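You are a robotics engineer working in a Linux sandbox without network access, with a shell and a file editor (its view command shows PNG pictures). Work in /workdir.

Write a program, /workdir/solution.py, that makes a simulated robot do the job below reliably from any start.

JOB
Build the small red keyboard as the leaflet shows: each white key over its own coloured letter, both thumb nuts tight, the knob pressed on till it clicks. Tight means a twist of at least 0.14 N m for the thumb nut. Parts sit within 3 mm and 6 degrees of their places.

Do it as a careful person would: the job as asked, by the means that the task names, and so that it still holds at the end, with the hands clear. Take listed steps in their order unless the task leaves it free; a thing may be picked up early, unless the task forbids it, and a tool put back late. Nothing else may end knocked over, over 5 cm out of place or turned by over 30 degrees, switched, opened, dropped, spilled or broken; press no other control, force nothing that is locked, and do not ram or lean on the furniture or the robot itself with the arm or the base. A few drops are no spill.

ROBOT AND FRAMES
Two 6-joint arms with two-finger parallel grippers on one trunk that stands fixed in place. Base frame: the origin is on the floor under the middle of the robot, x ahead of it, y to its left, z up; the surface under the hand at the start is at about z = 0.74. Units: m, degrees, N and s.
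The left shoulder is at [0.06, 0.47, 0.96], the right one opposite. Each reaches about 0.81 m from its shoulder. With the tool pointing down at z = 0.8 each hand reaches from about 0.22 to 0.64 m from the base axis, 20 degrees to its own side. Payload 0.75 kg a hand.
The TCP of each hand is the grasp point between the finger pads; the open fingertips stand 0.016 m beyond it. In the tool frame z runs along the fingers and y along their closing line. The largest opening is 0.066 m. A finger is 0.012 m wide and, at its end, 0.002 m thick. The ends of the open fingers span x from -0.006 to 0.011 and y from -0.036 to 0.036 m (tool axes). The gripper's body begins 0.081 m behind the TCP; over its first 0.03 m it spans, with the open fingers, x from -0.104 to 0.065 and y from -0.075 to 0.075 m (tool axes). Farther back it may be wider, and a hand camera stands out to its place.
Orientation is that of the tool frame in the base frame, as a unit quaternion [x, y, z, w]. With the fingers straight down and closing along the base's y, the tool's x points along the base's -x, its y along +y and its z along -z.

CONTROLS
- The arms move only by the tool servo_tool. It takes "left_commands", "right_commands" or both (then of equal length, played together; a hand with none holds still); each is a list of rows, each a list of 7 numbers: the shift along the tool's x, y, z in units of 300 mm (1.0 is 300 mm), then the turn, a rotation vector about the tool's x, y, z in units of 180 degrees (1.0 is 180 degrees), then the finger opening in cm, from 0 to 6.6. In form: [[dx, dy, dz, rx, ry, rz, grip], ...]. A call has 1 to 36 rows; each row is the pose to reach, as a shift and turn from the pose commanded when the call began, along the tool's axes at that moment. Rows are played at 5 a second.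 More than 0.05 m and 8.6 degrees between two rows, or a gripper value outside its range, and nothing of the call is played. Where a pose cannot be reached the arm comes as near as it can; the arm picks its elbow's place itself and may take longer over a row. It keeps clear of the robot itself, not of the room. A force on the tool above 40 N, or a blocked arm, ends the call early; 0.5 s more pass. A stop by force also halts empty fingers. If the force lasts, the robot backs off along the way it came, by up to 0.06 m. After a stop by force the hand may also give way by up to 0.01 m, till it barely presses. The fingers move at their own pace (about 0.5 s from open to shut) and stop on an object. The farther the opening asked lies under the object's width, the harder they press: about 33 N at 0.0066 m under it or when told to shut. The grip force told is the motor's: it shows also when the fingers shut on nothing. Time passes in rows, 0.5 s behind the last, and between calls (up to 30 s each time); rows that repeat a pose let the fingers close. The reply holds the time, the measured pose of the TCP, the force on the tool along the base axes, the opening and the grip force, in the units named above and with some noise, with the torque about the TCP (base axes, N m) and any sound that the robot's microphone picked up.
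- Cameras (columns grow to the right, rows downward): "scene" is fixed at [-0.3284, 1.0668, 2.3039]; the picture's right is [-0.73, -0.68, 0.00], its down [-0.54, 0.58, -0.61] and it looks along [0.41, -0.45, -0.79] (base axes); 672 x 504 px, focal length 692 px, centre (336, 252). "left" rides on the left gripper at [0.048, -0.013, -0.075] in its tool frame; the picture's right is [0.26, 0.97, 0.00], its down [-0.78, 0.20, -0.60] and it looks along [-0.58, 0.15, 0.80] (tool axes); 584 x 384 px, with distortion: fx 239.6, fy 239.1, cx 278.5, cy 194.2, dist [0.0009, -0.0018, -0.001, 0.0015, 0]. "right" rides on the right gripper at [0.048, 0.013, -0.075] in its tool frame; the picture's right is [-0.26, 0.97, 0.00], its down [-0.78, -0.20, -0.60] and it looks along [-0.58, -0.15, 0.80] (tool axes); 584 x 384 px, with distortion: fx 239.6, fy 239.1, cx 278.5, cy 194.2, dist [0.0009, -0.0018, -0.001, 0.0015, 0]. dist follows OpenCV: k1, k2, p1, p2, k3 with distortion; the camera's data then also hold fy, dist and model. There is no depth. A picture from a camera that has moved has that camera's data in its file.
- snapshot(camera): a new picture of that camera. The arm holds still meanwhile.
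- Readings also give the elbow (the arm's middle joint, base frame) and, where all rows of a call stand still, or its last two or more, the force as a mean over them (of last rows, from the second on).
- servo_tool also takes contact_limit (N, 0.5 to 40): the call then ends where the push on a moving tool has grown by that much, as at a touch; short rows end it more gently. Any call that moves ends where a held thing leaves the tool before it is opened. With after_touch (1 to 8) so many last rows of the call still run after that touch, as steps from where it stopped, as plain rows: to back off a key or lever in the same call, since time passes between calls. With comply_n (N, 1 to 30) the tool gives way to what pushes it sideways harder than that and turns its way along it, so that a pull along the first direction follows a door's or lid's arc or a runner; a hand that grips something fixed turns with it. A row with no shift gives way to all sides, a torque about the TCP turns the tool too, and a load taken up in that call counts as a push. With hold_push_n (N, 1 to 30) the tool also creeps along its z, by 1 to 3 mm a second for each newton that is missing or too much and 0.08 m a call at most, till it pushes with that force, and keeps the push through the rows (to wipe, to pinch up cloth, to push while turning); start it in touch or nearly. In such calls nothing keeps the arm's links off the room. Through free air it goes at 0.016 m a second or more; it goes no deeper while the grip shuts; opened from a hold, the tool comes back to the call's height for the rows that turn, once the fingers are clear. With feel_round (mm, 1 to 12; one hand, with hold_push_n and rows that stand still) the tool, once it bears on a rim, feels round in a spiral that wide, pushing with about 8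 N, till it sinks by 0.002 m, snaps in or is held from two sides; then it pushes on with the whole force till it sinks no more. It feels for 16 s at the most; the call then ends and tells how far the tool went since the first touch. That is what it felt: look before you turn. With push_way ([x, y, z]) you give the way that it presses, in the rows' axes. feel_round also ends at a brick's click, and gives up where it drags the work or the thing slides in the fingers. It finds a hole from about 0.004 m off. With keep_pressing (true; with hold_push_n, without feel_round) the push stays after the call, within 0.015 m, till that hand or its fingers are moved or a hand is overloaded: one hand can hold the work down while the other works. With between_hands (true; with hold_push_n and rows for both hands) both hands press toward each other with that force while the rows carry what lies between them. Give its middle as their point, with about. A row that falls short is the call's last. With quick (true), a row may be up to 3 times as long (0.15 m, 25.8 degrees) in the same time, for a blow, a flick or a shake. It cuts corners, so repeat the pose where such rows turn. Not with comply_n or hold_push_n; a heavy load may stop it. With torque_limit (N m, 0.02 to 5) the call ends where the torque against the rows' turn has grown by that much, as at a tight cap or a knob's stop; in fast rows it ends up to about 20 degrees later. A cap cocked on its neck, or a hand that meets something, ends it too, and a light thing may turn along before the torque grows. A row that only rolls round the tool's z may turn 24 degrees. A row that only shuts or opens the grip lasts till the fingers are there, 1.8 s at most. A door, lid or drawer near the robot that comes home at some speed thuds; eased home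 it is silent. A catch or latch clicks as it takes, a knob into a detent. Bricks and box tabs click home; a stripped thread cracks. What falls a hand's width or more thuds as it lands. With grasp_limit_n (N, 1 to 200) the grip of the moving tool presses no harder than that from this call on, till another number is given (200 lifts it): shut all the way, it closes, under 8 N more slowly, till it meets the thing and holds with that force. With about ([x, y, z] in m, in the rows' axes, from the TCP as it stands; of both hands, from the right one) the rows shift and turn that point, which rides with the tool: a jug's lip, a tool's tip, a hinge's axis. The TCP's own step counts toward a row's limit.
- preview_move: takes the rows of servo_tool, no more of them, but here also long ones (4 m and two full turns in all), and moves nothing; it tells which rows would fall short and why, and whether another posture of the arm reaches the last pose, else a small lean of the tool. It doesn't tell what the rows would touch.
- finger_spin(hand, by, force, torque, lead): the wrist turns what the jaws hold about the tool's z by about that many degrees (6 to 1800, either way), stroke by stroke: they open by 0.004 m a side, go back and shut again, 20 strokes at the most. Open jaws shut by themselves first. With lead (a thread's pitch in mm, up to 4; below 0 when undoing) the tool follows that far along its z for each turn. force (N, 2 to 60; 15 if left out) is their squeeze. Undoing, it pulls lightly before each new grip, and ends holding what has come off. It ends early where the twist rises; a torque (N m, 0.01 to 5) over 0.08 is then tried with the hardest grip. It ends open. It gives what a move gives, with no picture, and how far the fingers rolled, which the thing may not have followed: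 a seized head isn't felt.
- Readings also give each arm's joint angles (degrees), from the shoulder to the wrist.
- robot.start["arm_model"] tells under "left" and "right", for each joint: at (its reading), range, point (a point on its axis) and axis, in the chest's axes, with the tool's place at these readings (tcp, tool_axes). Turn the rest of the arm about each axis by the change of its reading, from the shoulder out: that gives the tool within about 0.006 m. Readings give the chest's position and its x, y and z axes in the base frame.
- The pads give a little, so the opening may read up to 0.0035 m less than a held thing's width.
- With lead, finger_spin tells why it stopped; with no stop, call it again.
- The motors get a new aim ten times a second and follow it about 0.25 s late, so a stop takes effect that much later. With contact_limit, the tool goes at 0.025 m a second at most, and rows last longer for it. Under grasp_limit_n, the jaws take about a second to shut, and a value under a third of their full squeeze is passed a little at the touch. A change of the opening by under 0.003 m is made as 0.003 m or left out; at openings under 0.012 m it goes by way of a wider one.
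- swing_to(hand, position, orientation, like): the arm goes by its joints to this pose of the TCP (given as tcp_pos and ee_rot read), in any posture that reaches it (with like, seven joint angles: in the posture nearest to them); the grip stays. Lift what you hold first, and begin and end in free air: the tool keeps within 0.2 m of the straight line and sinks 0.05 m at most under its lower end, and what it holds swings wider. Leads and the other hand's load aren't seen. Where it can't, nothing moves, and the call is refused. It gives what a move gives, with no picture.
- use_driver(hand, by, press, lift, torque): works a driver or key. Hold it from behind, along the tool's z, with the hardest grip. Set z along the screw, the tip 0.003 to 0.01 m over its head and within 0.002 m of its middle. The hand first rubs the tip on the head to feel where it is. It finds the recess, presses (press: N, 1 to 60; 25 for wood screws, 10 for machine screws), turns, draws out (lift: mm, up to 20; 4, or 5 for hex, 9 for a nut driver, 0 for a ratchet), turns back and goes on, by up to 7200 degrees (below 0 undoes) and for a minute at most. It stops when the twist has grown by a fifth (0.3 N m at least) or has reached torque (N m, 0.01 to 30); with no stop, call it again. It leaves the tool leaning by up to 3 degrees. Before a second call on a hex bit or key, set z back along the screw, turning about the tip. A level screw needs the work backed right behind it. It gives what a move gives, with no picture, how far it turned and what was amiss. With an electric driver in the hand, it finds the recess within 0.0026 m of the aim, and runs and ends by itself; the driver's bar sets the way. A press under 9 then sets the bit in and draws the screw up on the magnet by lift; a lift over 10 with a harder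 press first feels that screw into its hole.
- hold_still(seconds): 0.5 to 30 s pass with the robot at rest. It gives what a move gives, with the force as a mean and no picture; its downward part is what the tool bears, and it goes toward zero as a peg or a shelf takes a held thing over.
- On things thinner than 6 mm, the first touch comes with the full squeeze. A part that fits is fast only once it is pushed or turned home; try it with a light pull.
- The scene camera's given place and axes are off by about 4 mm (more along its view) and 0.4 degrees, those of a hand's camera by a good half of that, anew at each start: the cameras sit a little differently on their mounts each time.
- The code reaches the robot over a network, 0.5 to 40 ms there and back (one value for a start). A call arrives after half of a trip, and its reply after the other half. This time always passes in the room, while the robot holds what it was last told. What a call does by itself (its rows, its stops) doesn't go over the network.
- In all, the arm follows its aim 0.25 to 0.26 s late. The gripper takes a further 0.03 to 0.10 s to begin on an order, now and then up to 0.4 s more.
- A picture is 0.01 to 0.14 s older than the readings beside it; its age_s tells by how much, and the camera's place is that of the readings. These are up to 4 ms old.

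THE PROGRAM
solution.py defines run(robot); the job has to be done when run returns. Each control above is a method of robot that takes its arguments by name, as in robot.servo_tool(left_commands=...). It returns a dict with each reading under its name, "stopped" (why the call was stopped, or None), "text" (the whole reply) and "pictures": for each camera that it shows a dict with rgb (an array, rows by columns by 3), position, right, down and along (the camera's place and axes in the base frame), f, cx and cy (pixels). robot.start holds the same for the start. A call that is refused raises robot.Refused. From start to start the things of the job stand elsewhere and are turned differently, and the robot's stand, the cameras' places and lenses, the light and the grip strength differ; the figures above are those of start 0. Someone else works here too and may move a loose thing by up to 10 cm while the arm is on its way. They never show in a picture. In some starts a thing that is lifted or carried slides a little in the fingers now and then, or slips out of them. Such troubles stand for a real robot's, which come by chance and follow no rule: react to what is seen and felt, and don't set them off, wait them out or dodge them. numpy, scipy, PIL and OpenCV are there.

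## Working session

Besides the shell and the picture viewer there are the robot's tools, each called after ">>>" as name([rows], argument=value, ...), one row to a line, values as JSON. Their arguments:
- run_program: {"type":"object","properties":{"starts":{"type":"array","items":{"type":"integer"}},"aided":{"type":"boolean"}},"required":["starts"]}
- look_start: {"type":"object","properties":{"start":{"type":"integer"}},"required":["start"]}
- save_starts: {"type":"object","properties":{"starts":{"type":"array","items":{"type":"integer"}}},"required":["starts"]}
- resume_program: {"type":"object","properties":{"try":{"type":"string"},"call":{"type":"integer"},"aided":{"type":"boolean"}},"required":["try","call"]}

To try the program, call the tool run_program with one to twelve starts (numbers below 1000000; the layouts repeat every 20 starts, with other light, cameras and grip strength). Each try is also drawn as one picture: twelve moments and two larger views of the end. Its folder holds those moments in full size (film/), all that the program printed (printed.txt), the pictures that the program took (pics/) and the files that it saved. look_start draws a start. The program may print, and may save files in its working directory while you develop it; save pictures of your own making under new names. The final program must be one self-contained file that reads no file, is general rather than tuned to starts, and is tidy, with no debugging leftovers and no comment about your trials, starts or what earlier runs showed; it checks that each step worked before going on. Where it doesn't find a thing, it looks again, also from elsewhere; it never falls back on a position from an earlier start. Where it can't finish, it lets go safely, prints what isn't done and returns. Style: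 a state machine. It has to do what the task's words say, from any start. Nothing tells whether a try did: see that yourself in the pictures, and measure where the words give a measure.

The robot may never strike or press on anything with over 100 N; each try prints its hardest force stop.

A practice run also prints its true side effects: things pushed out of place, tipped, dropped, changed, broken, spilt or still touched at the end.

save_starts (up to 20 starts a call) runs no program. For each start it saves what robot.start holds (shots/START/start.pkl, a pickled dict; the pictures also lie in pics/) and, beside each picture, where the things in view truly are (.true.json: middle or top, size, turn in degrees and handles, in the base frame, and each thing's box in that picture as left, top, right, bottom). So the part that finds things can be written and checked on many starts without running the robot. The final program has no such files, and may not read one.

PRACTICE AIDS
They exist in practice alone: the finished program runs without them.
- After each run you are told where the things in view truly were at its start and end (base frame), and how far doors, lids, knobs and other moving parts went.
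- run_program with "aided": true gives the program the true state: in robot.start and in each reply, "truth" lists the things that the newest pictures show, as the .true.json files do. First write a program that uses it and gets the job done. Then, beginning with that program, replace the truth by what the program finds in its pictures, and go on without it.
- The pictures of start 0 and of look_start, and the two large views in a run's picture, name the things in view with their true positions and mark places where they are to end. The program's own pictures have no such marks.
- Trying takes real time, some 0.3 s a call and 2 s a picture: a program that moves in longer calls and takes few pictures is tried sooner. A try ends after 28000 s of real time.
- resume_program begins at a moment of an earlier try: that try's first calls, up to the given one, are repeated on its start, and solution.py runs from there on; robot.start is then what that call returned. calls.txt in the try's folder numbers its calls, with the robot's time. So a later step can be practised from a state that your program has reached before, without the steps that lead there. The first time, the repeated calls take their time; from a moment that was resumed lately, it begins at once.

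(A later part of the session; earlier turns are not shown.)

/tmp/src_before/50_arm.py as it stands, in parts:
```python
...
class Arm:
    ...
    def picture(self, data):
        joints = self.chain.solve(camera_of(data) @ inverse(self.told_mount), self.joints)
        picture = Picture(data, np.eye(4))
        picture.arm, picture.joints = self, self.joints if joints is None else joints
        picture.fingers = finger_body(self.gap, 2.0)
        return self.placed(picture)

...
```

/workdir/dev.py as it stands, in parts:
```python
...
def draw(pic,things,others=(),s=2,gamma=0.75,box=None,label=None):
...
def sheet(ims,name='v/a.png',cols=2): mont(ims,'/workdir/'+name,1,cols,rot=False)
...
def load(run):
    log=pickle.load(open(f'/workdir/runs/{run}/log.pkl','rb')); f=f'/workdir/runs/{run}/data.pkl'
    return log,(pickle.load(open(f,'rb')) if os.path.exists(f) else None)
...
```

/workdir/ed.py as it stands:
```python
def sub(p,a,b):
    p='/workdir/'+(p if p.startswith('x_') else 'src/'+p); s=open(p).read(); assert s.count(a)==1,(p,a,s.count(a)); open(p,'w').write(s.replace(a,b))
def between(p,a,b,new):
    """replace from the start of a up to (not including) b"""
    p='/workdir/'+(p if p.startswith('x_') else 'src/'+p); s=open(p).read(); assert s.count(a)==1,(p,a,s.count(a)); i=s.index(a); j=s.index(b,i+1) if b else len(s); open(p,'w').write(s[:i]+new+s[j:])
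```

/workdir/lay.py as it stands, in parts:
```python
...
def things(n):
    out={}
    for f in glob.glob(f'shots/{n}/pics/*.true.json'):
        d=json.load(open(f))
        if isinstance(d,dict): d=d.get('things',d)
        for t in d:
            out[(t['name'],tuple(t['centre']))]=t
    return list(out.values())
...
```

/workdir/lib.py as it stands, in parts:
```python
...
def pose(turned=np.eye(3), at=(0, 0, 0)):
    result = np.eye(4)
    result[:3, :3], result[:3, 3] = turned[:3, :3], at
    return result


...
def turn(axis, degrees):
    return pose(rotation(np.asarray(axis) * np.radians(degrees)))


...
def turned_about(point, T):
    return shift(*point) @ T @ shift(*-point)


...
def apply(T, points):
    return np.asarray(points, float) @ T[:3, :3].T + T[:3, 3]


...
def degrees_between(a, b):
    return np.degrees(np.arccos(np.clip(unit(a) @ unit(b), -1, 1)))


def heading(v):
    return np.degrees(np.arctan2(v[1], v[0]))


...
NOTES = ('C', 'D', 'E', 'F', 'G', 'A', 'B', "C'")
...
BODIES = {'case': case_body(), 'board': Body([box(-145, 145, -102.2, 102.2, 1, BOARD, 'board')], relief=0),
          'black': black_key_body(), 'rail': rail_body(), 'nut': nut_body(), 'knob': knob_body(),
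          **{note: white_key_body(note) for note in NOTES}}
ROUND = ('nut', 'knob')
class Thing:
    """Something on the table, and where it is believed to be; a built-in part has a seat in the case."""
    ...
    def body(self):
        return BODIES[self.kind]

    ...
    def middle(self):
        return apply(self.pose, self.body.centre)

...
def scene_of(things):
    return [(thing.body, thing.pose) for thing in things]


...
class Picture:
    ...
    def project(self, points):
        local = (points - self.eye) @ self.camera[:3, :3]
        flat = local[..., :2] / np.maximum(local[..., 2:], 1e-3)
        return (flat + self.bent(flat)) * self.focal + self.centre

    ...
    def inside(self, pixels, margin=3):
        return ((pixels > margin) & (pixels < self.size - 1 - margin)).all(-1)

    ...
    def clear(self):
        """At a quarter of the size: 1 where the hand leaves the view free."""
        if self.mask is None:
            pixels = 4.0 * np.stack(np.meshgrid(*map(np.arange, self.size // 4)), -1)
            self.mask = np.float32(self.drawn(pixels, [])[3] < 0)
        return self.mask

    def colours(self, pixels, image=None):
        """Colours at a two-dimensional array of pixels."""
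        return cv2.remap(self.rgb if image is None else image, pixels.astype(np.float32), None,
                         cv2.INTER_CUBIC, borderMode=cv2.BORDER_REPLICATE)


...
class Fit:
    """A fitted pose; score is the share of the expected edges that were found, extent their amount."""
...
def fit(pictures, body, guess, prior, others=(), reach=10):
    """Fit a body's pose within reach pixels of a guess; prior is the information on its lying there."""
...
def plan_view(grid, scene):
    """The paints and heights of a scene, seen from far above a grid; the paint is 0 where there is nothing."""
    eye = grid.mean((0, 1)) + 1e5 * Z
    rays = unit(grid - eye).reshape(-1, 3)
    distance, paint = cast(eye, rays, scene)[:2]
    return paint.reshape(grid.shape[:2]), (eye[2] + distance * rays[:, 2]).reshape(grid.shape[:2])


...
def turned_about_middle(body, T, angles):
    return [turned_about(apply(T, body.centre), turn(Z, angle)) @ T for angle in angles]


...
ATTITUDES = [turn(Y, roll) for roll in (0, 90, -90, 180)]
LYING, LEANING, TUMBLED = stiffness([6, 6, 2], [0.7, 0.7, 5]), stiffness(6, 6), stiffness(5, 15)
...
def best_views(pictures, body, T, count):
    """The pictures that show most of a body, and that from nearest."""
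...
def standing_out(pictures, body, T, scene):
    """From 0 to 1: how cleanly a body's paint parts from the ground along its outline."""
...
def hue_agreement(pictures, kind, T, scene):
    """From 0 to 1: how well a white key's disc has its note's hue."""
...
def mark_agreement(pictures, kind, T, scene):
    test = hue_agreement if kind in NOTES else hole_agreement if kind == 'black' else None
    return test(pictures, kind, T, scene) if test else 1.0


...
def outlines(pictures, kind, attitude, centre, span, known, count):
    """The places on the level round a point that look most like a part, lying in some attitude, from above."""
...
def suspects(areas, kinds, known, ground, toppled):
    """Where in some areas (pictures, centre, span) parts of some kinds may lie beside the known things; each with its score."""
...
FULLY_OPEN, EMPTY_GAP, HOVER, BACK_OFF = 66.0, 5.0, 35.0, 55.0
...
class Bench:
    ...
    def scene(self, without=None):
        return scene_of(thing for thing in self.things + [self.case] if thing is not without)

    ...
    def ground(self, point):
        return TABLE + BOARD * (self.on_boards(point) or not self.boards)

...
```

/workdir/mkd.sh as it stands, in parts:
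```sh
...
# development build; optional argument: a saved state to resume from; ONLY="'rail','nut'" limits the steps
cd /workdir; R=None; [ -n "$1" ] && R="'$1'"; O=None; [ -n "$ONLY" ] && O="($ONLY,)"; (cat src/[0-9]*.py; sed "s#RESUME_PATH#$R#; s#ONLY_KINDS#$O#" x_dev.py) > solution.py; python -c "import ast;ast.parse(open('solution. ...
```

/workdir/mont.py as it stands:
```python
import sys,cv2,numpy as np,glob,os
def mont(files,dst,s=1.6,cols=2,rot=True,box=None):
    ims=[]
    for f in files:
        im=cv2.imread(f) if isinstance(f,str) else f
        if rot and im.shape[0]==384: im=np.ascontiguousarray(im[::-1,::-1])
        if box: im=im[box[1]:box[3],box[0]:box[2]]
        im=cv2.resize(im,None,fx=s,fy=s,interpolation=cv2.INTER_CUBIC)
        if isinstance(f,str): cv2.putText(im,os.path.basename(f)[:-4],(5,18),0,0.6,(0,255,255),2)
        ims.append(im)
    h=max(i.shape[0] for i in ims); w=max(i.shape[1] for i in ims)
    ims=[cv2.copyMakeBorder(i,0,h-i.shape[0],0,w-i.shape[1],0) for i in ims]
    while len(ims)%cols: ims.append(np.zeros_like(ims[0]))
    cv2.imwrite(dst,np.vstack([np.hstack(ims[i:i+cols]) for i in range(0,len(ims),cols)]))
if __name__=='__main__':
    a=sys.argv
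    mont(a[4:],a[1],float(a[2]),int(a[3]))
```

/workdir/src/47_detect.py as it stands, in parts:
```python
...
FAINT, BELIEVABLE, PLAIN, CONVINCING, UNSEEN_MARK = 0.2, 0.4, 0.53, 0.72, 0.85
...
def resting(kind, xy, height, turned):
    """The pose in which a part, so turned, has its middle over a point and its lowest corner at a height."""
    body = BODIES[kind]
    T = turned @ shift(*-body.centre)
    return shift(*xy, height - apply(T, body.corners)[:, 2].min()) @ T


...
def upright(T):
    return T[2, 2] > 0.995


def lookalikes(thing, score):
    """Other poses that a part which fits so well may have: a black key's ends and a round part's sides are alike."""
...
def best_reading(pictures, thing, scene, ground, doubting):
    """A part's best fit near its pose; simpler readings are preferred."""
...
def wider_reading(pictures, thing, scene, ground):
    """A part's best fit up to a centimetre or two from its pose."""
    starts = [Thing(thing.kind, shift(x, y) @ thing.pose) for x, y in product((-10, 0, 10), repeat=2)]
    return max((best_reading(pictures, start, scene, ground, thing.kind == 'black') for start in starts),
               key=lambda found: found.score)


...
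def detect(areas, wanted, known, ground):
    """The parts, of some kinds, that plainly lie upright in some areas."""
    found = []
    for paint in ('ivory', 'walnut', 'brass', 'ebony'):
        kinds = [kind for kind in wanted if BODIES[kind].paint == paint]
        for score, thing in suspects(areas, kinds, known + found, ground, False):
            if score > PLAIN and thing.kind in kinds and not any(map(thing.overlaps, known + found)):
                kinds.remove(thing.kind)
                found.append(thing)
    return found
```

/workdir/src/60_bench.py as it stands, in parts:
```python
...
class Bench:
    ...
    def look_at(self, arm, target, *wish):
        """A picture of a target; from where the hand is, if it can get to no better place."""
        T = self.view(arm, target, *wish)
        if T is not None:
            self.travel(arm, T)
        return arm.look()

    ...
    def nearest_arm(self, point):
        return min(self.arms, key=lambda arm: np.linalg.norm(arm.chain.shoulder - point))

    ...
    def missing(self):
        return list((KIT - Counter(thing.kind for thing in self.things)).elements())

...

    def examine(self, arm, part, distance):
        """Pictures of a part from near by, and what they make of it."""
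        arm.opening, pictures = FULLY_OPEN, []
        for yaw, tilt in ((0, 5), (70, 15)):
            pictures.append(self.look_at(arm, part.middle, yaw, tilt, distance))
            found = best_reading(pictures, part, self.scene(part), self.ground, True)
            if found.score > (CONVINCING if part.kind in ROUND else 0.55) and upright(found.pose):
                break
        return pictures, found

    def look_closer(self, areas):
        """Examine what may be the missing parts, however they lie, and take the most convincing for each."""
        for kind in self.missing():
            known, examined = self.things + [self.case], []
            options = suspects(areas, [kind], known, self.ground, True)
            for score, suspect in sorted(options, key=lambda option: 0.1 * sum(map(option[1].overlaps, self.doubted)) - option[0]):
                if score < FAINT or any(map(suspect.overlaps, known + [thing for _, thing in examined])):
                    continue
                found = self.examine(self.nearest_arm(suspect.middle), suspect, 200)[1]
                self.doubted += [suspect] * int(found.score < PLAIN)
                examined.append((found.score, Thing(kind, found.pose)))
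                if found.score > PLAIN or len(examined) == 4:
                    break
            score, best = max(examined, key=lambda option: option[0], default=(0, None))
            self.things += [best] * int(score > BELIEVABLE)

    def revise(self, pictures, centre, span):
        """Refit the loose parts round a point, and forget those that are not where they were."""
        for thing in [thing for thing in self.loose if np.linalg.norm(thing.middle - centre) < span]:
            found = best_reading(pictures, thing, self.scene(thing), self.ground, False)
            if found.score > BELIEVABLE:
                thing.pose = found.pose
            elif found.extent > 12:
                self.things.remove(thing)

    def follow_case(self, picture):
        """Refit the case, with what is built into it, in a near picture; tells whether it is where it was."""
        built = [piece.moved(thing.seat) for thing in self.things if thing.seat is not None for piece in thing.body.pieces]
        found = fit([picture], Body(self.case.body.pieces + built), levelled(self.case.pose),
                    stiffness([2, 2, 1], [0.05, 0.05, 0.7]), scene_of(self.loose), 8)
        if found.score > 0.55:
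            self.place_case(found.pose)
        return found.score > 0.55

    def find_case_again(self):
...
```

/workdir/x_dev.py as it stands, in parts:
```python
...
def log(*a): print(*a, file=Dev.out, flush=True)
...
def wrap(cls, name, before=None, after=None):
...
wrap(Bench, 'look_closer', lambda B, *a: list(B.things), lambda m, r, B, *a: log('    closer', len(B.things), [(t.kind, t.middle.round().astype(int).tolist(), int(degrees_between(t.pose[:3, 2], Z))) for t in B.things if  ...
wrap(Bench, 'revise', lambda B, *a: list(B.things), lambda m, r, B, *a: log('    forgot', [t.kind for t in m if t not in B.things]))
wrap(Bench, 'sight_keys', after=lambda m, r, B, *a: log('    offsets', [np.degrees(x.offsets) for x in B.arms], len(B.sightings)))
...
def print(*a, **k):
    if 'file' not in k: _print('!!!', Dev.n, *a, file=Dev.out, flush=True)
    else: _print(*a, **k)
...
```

```bash
cd /workdir && export OMP_NUM_THREADS=1 OPENBLAS_NUM_THREADS=1 && cat > t_a.py <<'EOF'
from dev import *
B,areas,true=pickle.load(open('cache/029_start113.pkl','rb'))
print([(t['name'],np.round(np.array(t['centre'])*1000).tolist(),t.get('yaw'),t.get('tilt')) for t in true if 'nut' not in t['name'] and 'key' in t['name'] and t['centre'][1]<0.05])
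k=[t for t in B.things if t.kind=="C'"][0]; P=areas[1][0]
sc=B.scene(k); V=best_views(P,k.body,k.pose,3)
f=fit(V,k.body,k.pose,LYING,sc,16); print(f.score,f.extent,standing_out(V,k.body,f.pose,sc),mark_agreement(V,"C'",f.pose,sc),Thing("C'",f.pose).bottom)
for p in V: print(hue_agreement([p],"C'",f.pose,sc))
sheet([draw(p,[(k.body,f.pose)],sc,s=1.5) for p in V])
B,areas,true=pickle.load(open('cache/030_start123.pkl','rb'))
print([(t['name'],np.round(np.array(t['centre'])*1000).tolist(),t.get('yaw'),t.get('tilt')) for t in true if 'black' in t['name']])
print([(t.middle.round().tolist()) for t in B.things if t.kind=='black'])
EOF
python t_a.py
```

```text
[('piano key', [467.0, -42.0, 756.0], -93.0, 0), ('piano key', [513.0, -205.0, 756.0], 77.0, 0), ('wide piano key', [465.0, -91.0, 756.0], -93.0, 0), ('piano key', [403.0, 2.0, 762.0], 87.0, 0), ('piano key', [463.0, -140.0, 762.0], -93.0, 0)]
0.8316332109216162 416.60255532939914 0.9979341902016738 0.9862078244992553 744.2346963001694
0.9835029278588477
0.9589686225783981
0.9995487704169783
[]
[[402.0, 555.0, 761.0], [380.0, 634.0, 762.0], [404.0, -155.0, 763.0], [447.0, 4.0, 763.0], [401.0, 472.0, 761.0]]
```

View /workdir/v/a.png

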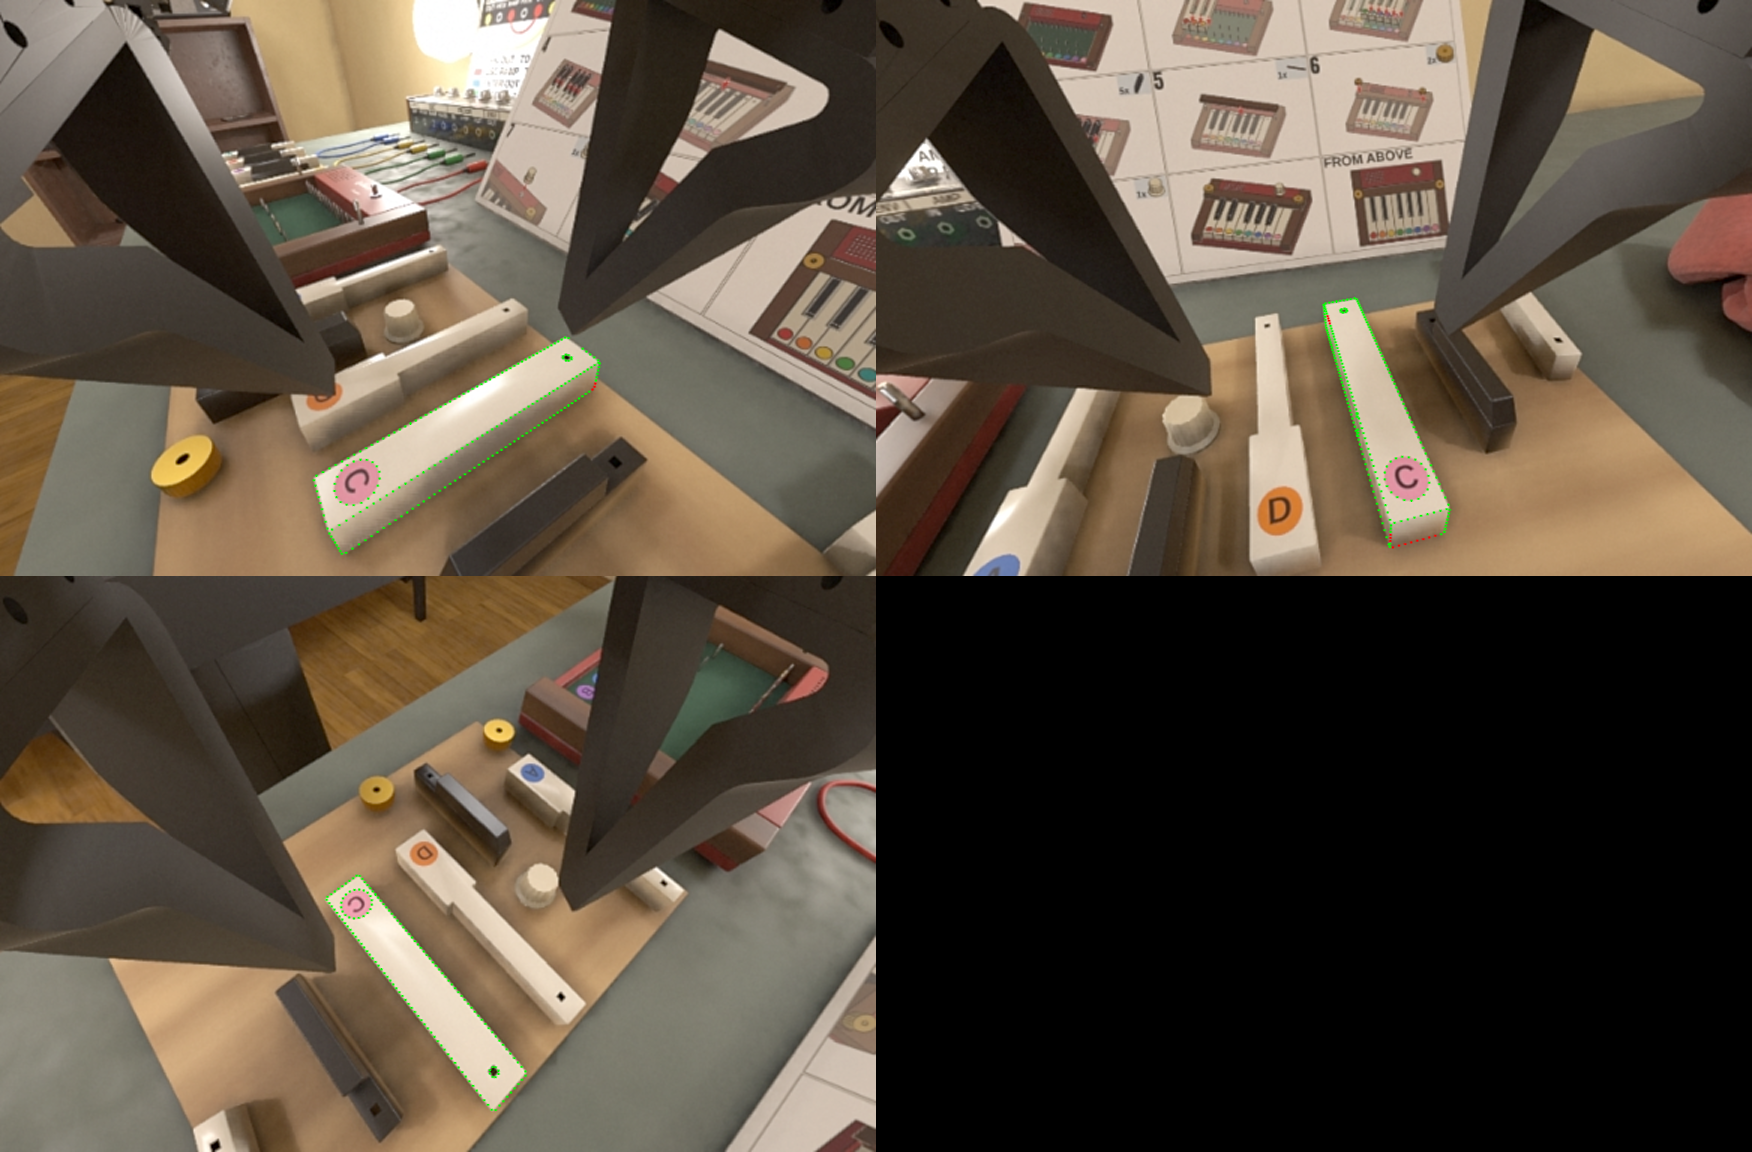

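```bash
cd /workdir && export OMP_NUM_THREADS=1 OPENBLAS_NUM_THREADS=1 && cat > t_a.py <<'EOF'
from dev import *
B,areas,true=pickle.load(open('cache/029_start113.pkl','rb'))
k=[t for t in B.things if t.kind=="C'"][0]; print(heading(k.pose[:3,0]))
P,c,s=areas[1]
for r in outlines(P,"C'",ATTITUDES[0],c,s,[B.case],8): print(r.middle,heading(r.pose[:3,0]),mark_agreement(P,"C'",r.pose,[]))
B,areas,true=pickle.load(open('cache/030_start123.pkl','rb'))
known=[t for t in B.things if t.kind!='black']+[B.case]; B.boards=[]
op=suspects(areas,['black']*5,known,B.ground,False)
for sc,t in op[:9]: print('%.2f'%sc,t.middle,heading(t.pose[:3,0]),degrees_between(t.pose[:3,2],Z),t.bottom)
ims=[]
for sc,t in op[:6]:
    P=areas[0][0]+areas[1][0]; p=best_views(P,t.body,t.pose,1)[0]; ims.append(draw(p,[(t.body,t.pose)],scene_of(known),s=1,label='%.2f'%sc))
sheet(ims,cols=3)
EOF
python t_a.py; cat /tmp/d1.txt /tmp/d2.txt | grep -A1 '03[12]_'
```

```text
-92.5955346433458
[471.34 -87.86 755.89] 90.0 0.019188529031375856
[ 519.34 -203.86  755.89] 80.0 0.01432842816103642
[473.34 -37.86 755.89] -90.00000000000001 0.48527662887247497
[477.34  58.14 755.89] -95.0 0.06996400939410224
[325.34 120.14 755.89] 0.0 0.037923914107417356
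[641.34  -5.86 755.89] -24.999999999999986 0.3563953938741002
[ 665.34 -253.86  755.89] -109.99999999999999 0.0006402875725031429
[ 667.34 -119.86  755.89] -85.00000000000001 0.00987148607932952
0.76 [402.49 554.7  761.14] 106.43119490126004 0.5453710591783937 745.2243537930758
0.75 [380.07 634.35 761.58] -82.85066850297049 0.5240400854545583 745.8857156362918
0.72 [ 404.33 -154.6   763.04] 93.0780396890449 1.0980830307628082 747.0907498795899
0.67 [224.81 383.96 760.32] -179.1711422235183 12.630780480639306 741.5884958069095
0.67 [446.85   4.48 763.07] -90.13484782038552 1.6593683477894234 747.0463047675061
0.63 [401.06 471.89 760.75] -83.50959895728047 0.9993696725125828 744.8964739793956
0.28 [230.42  46.31 757.92] -179.245656210078 11.63367709461168 740.1863480802006
0.17 [369.86  93.66 756.29] -89.27391892021929 0.7408601851421293 740.4180658426114
0.14 [191.93 -46.33 762.72] 163.46350748385743 0.6027179933873141 746.9113244266438
031_start140 105s 0s 17 old 17 [] 
031_start143 99s 0s 17 old 17 [] 
029_start101 95s 0s 17 old 17 [] 
--
031_start142 98s 0s 17 old 17 [] 
```

View /workdir/v/a.png

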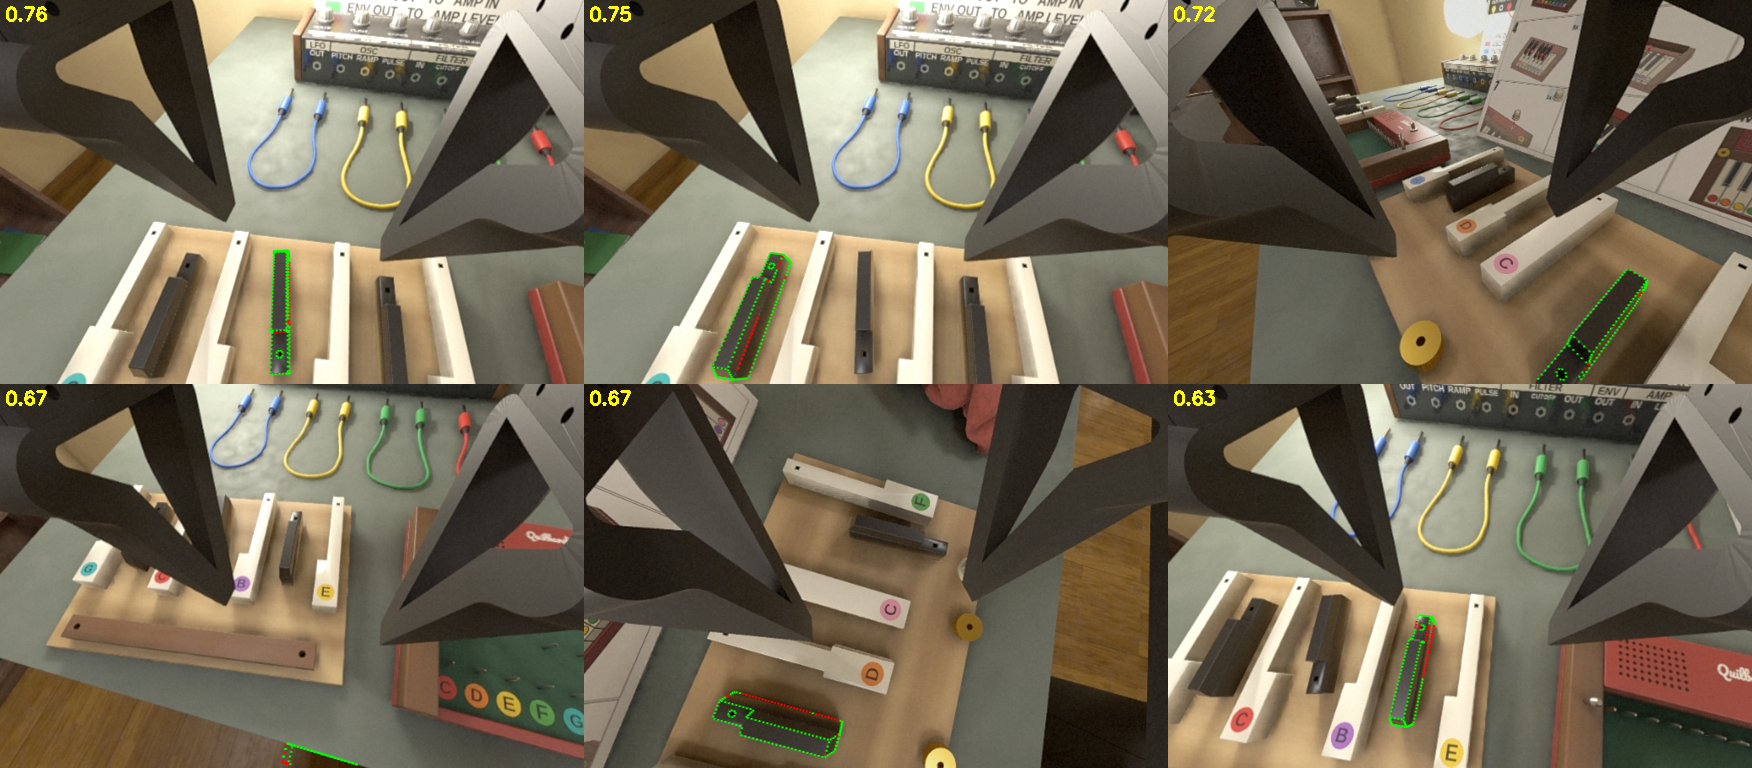

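```bash
cd /workdir && cat > e1.py <<'EOF'
from ed import *
between('47_detect.py',"def best_views","def standing_out",'''def in_view(picture, points):
    """Which of some points lie in a picture, and not behind the hand."""
    pixels = picture.project(points)
    return picture.inside(pixels) & (picture.colours(pixels[None] / 4, picture.clear())[0] > 0.5)


def best_views(pictures, body, T, count):
    """The pictures that show most of a body, and that from nearest."""
    def worth(picture):
        return (in_view(picture, points) / np.linalg.norm(points - picture.eye, axis=1) ** 2).sum()

    points = apply(T, body.points[::4])
    return sorted(pictures, key=worth, reverse=True)[:count]


''')
between('47_detect.py',"def lookalikes","    if thing.kind not in ROUND or",'''def lookalikes(thing, score):
    """Other poses that a part which fits so well may have: a key's ends and sides, and a round part's, are alike."""
    if thing.kind in NOTES and thing.pose[2, 2] < 0.7:
        return [(thing.pose @ turned_about(thing.body.centre, turn(Z, end) @ roll), LYING)
                for end, roll in product((0, 180), ATTITUDES)]
    if thing.kind == 'black':
        return [(T, LYING) for T in turned_about_middle(thing.body, thing.pose, [180])]
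''')
between('47_detect.py',"def suspects","def detect",'''def suspects(areas, kinds, known, ground, toppled):
    """Where in some areas (pictures, centre, span) parts of some kinds may lie beside the known things; each with its score."""
    scene, options = scene_of(known), []
    rear = next(thing for thing in known if thing.kind == 'case').middle[0] + 165
    for kind, (pictures, centre, span) in product(dict.fromkeys(kinds), areas):
        doubting = kind == 'black' or (toppled and kind in ROUND)
        for attitude in ATTITUDES if toppled and kind not in ROUND else ATTITUDES[:1]:
            for rough in outlines(pictures, kind, attitude, centre, span, known, 6 + 2 * kinds.count(kind)):
                under = plan_view(apply(rough.pose, rough.body.core)[None], scene)[1]
                height = max(ground(rough.middle), np.sort(under[0])[int(0.7 * under.size)])
                if abs(height - centre[2]) > 19 or rough.middle[0] > rear:
                    continue
                for end in (0, 180) if kind == "C'" else (0,):
                    start = Thing(kind, resting(kind, rough.middle[:2], height, turn(Z, end) @ pose(rough.pose)))
                    if mark_agreement(pictures, kind, start.pose, scene) > 0.4:
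                        options.append((best_reading(pictures, start, scene, ground, doubting), kind, pictures))
    scored = []
    for rank, (found, kind, pictures) in enumerate(sorted(options, key=lambda option: -option[0].score)):
        if rank < len(kinds) + 6 and 0.1 < found.score < 0.55:
            found = max(found, wider_reading(pictures, Thing(kind, found.pose), scene, ground), key=lambda one: one.score)
        shown = np.any([in_view(picture, apply(found.pose, BODIES[kind].points)) for picture in pictures], axis=0).mean()
        scored.append((found.score * min(1, shown / 0.8), Thing(kind, found.pose)))
    return sorted(scored, key=lambda option: -option[0])


''')
EOF
python e1.py; cat /tmp/d1.txt /tmp/d2.txt | grep -A1 '03[12]_'
```

```text
031_start140 105s 0s 17 old 17 [] 
031_start143 99s 0s 17 old 17 [] 
029_start101 95s 0s 17 old 17 [] 
--
031_start142 98s 0s 17 old 17 [] 
```

```bash
cd /workdir && export OMP_NUM_THREADS=1 OPENBLAS_NUM_THREADS=1; kill -- -$(cat /tmp/bash_jobs.1000/63320aa63e10/pid); pkill -f t_det2.py; python -c "import dev" && (python t_det2.py cache/032_start166.pkl cache/029_start113.pkl cache/032_start172.pkl > /tmp/d1.txt 2>&1 &  python t_det2.py cache/030_start123.pkl cache/032_start171.pkl cache/032_start179.pkl > /tmp/d2.txt 2>&1 ; wait); cat /tmp/d1.txt /tmp/d2.txt
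```

```text
032_start166 97s 63s 16 old 16 [] 
     black x1: 0.34(4,t115) 0.30(42,t88) 0.28(92,t89) 0.25(108,t88)
029_start113 90s 0s 17 old 17 [] 
032_start172 105s 0s 17 old 17 [] 
030_start123 101s 0s 17 old 17 [] 
032_start171 107s 0s 17 old 17 [] 
032_start179 105s 0s 17 old 17 [] 
```

```bash
cd /workdir && export OMP_NUM_THREADS=1 OPENBLAS_NUM_THREADS=1 && cat > t_a.py <<'EOF'
from dev import *
B,areas,true=pickle.load(open('cache/032_start166.pkl','rb'))
print([(t['name'],np.round(np.array(t['centre'])*1000).tolist(),t.get('yaw'),t.get('tilt'),t.get('size')) for t in true if 'key' in t['name'] and t['centre'][1]<0.15])
print([(t.kind,t.middle.round().tolist()) for t in B.things if t.middle[1]<150], B.case.middle)
known=B.things+[B.case]; sc=scene_of(known); P,c,s=areas[1]
ims=[]
for att in ATTITUDES:
  for r in outlines(P,'black',att,c,s,known,8):
    if np.linalg.norm(r.middle[:2]-(496,55))<40:
        f=best_reading(P,r,sc,B.ground,True); w=wider_reading(P,Thing('black',f.pose),sc,B.ground)
        for q in (f,w):
            t=Thing('black',q.pose); print(r.middle,'%.0f'%heading(r.pose[:3,1]),'->%.2f'%q.score,t.middle,'%.0f'%heading(t.pose[:3,1]),'t%.0f'%degrees_between(t.pose[:3,2],Z),t.bottom)
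        if not ims: ims=[draw(p,[(t.body,t.pose)],sc,s=1.5) for p in best_views(P,t.body,t.pose,4)]
sheet(ims)
EOF
python t_a.py
```

```text
[('piano key', [423.0, 5.0, 756.0], -92.0, 0, [0.022, 0.135, 0.02]), ('piano key', [316.0, -163.0, 756.0], 153.0, 0, [0.022, 0.135, 0.02]), ('piano key', [427.0, 103.0, 756.0], -92.0, 0, [0.022, 0.135, 0.02]), ('wide piano key', [421.0, -45.0, 756.0], -92.0, 0, [0.022, 0.135, 0.02]), ('piano key', [494.0, 55.0, 762.0], 66.0, 0, [0.012, 0.085, 0.032]), ('piano key', [419.0, -94.0, 762.0], -92.0, 0, [0.012, 0.085, 0.032])]
[('D', [421.0, 3.0, 755.0]), ("C'", [418.0, -46.0, 756.0]), ('F', [313.0, -164.0, 755.0]), ('A', [426.0, 102.0, 756.0]), ('knob', [288.0, -64.0, 756.0]), ('nut', [322.0, 102.0, 752.0]), ('nut', [317.0, 52.0, 752.0]), ('black', [416.0, -95.0, 761.0])] [391.98 268.94 769.34]
[488.86  41.3  762.18] -20 ->0.21 [488.23  43.34 761.12] 157 t0 745.2888598737844
[488.86  41.3  762.18] -20 ->0.52 [492.71  53.32 760.53] 156 t1 744.7587842821669
[498.86  53.3  752.33] 150 ->0.28 [493.51  52.97 756.79] 151 t90 749.4885992788667
[498.86  53.3  752.33] 150 ->0.34 [496.51  58.72 751.29] 150 t115 737.0058565172019
[496.86  51.3  752.33] 165 ->0.28 [490.95  49.31 759.15] 164 t90 753.0440357200147
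[496.86  51.3  752.33] 165 ->0.29 [490.72  49.   759.47] 164 t90 753.2873894067781
[488.86  41.3  762.18] 160 ->0.34 [484.94  49.24 762.43] 160 t157 742.9280223650003
[488.86  41.3  762.18] 160 ->0.34 [485.09  49.35 762.34] 160 t157 742.7806603449395
```

View /workdir/v/a.png

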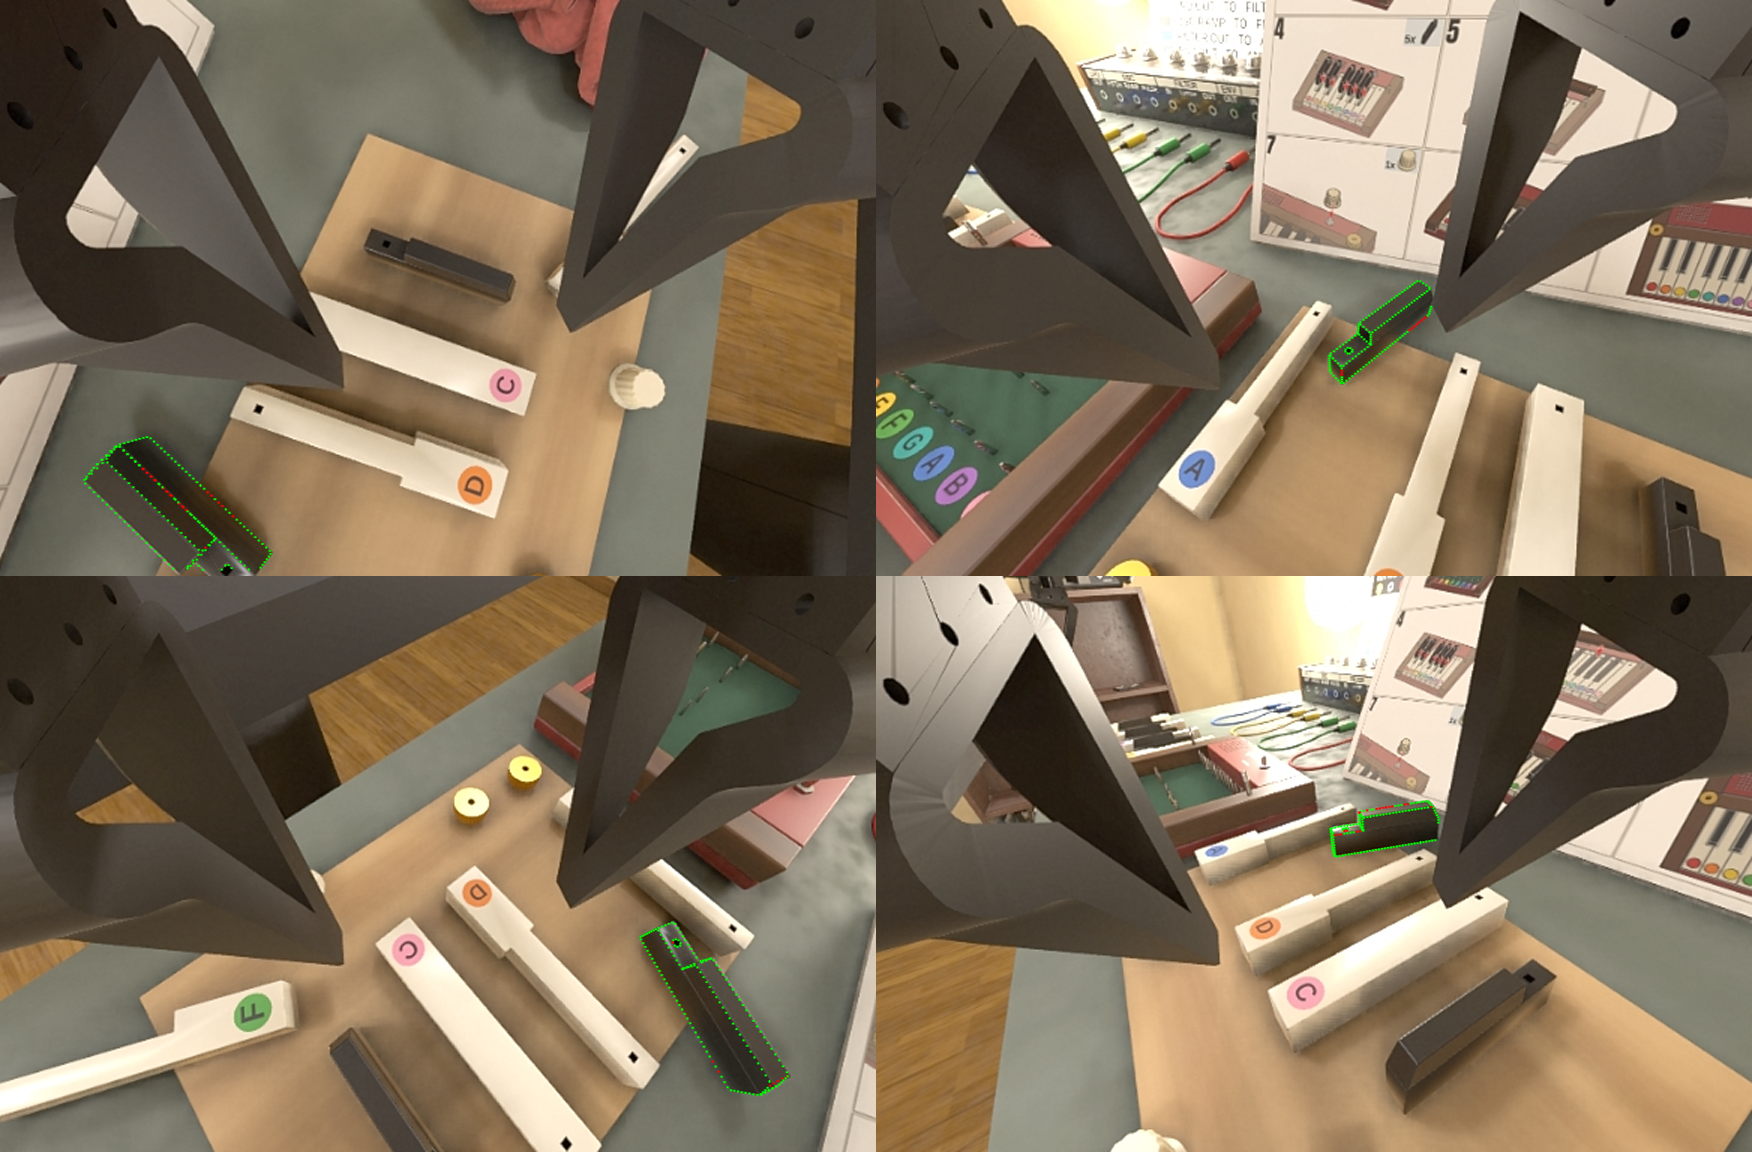

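```bash
cd /workdir && cat > e1.py <<'EOF'
from ed import *
between('47_detect.py',"def lookalikes","    if thing.kind == 'black':",'''def lookalikes(thing, score):
    """Other poses that a part which fits so well may have: a black key's ends and a round part's sides are alike."""
''')
sub('47_detect.py','''    """Where in some areas (pictures, centre, span) parts of some kinds may lie beside the known things; each with its score."""''',
'''    """Where in some areas (pictures, centre, span) parts of some kinds may lie beside the known things.

    Gives (fit, thing) for each, the best first.
    """''')
between('47_detect.py',"    scored = []\n","def detect",'''    scored = []
    options.sort(key=lambda option: -option[0].score - 0.15 * upright(option[0].pose))
    for rank, (found, kind, pictures) in enumerate(options):
        if rank < len(kinds) + 6 and 0.1 < found.score < 0.55:
            found = max(found, wider_reading(pictures, Thing(kind, found.pose), scene, ground), key=lambda one: one.score)
        shown = np.any([in_view(picture, apply(found.pose, BODIES[kind].points)) for picture in pictures], axis=0).mean()
        found.score *= min(1, shown / 0.8)
        scored.append((found, Thing(kind, found.pose)))
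    return sorted((option for option in scored if not any(map(option[1].overlaps, known))), key=lambda option: -option[0].score)


''')
between('47_detect.py',"        for score, thing in suspects(","    return found\n",'''        for reading, thing in suspects(areas, kinds, known + found, ground, False):
            if reading.score > PLAIN and thing.kind in kinds and not any(map(thing.overlaps, found)):
                kinds.remove(thing.kind)
                found.append(thing)
''')
between('60_bench.py',"    def examine","    def revise",'''    def examine(self, arm, part, distance):
        """Pictures of a part from near by, and its fit in them; in doubt it is searched for anew, however it lies."""
        arm.opening, pictures = FULLY_OPEN, []
        for yaw, tilt in ((0, 5), (70, 15)):
            pictures.append(self.look_at(arm, part.middle, yaw, tilt, distance))
            found = best_reading(pictures, part, self.scene(part), self.ground, True)
            if found.score > (CONVINCING if part.kind in ROUND else 0.55) and upright(found.pose):
                return pictures, found
        others = [thing for thing in self.things + [self.case] if thing is not part]
        spot = np.r_[part.middle[:2], max(part.bottom, self.ground(part.middle))]
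        rivals = [rival for rival, _ in suspects([(pictures, spot, 30)], [part.kind], others, self.ground, True)]
        return pictures, max([found] + rivals, key=lambda one: one.score + 0.06 * ((one is found) + upright(one.pose)))

    def look_closer(self, areas):
        """Examine what may be the missing parts, however they lie, and take the most convincing for each."""
        def promise(option):
            return option[0].score - 0.1 * sum(map(option[1].overlaps, self.doubted))

        for kind in self.missing():
            options = suspects(areas, [kind], self.things + [self.case], self.ground, True)
            examined, best = [], Fit(None, score=BELIEVABLE)
            for reading, suspect in sorted(options, key=promise, reverse=True):
                if reading.score > FAINT and best.score < PLAIN and len(examined) < 4 and not any(map(suspect.overlaps, examined)):
                    found = self.examine(self.nearest_arm(suspect.middle), suspect, 200)[1]
                    self.doubted += [suspect] * int(found.score < PLAIN)
                    examined, best = examined + [suspect], max(best, found, key=lambda one: one.score)
            if best.pose is not None:
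                self.things.append(Thing(kind, best.pose))

''')
sub('x_dev.py',"wrap(Bench, 'revise'","""wrap(Bench, 'examine', lambda B, arm, part, d: part.pose, lambda m, r, B, arm, part, d: (r[1].score < 0.6 or not upright(r[1].pose)) and log('    examined %s %.2f' % (part.kind, r[1].score), Thing(part.kind, r[1].pose).middle, 'tilt %.0f' % degrees_between(r[1].pose[:3, 2], Z)))
wrap(Bench, 'revise'""")
EOF
python e1.py; sed -n '/^def detect/,$p' src/47_detect.py; grep -n "def overlaps" -A3 src/25_parts.py; ./mkd.sh
```

```text
def detect(areas, wanted, known, ground):
    """The parts, of some kinds, that plainly lie upright in some areas."""
    found = []
    for paint in ('ivory', 'walnut', 'brass', 'ebony'):
        kinds = [kind for kind in wanted if BODIES[kind].paint == paint]
        for reading, thing in suspects(areas, kinds, known + found, ground, False):
            if reading.score > PLAIN and thing.kind in kinds and not any(map(thing.overlaps, found)):
                kinds.remove(thing.kind)
                found.append(thing)
    return found


86:    def overlaps(self, other):
87-        return any(a.body.depth_inside(apply(inverse(a.pose) @ b.pose, b.body.core)).max() > 0
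88-                   for a, b in ((self, other), (other, self)))
89-
```

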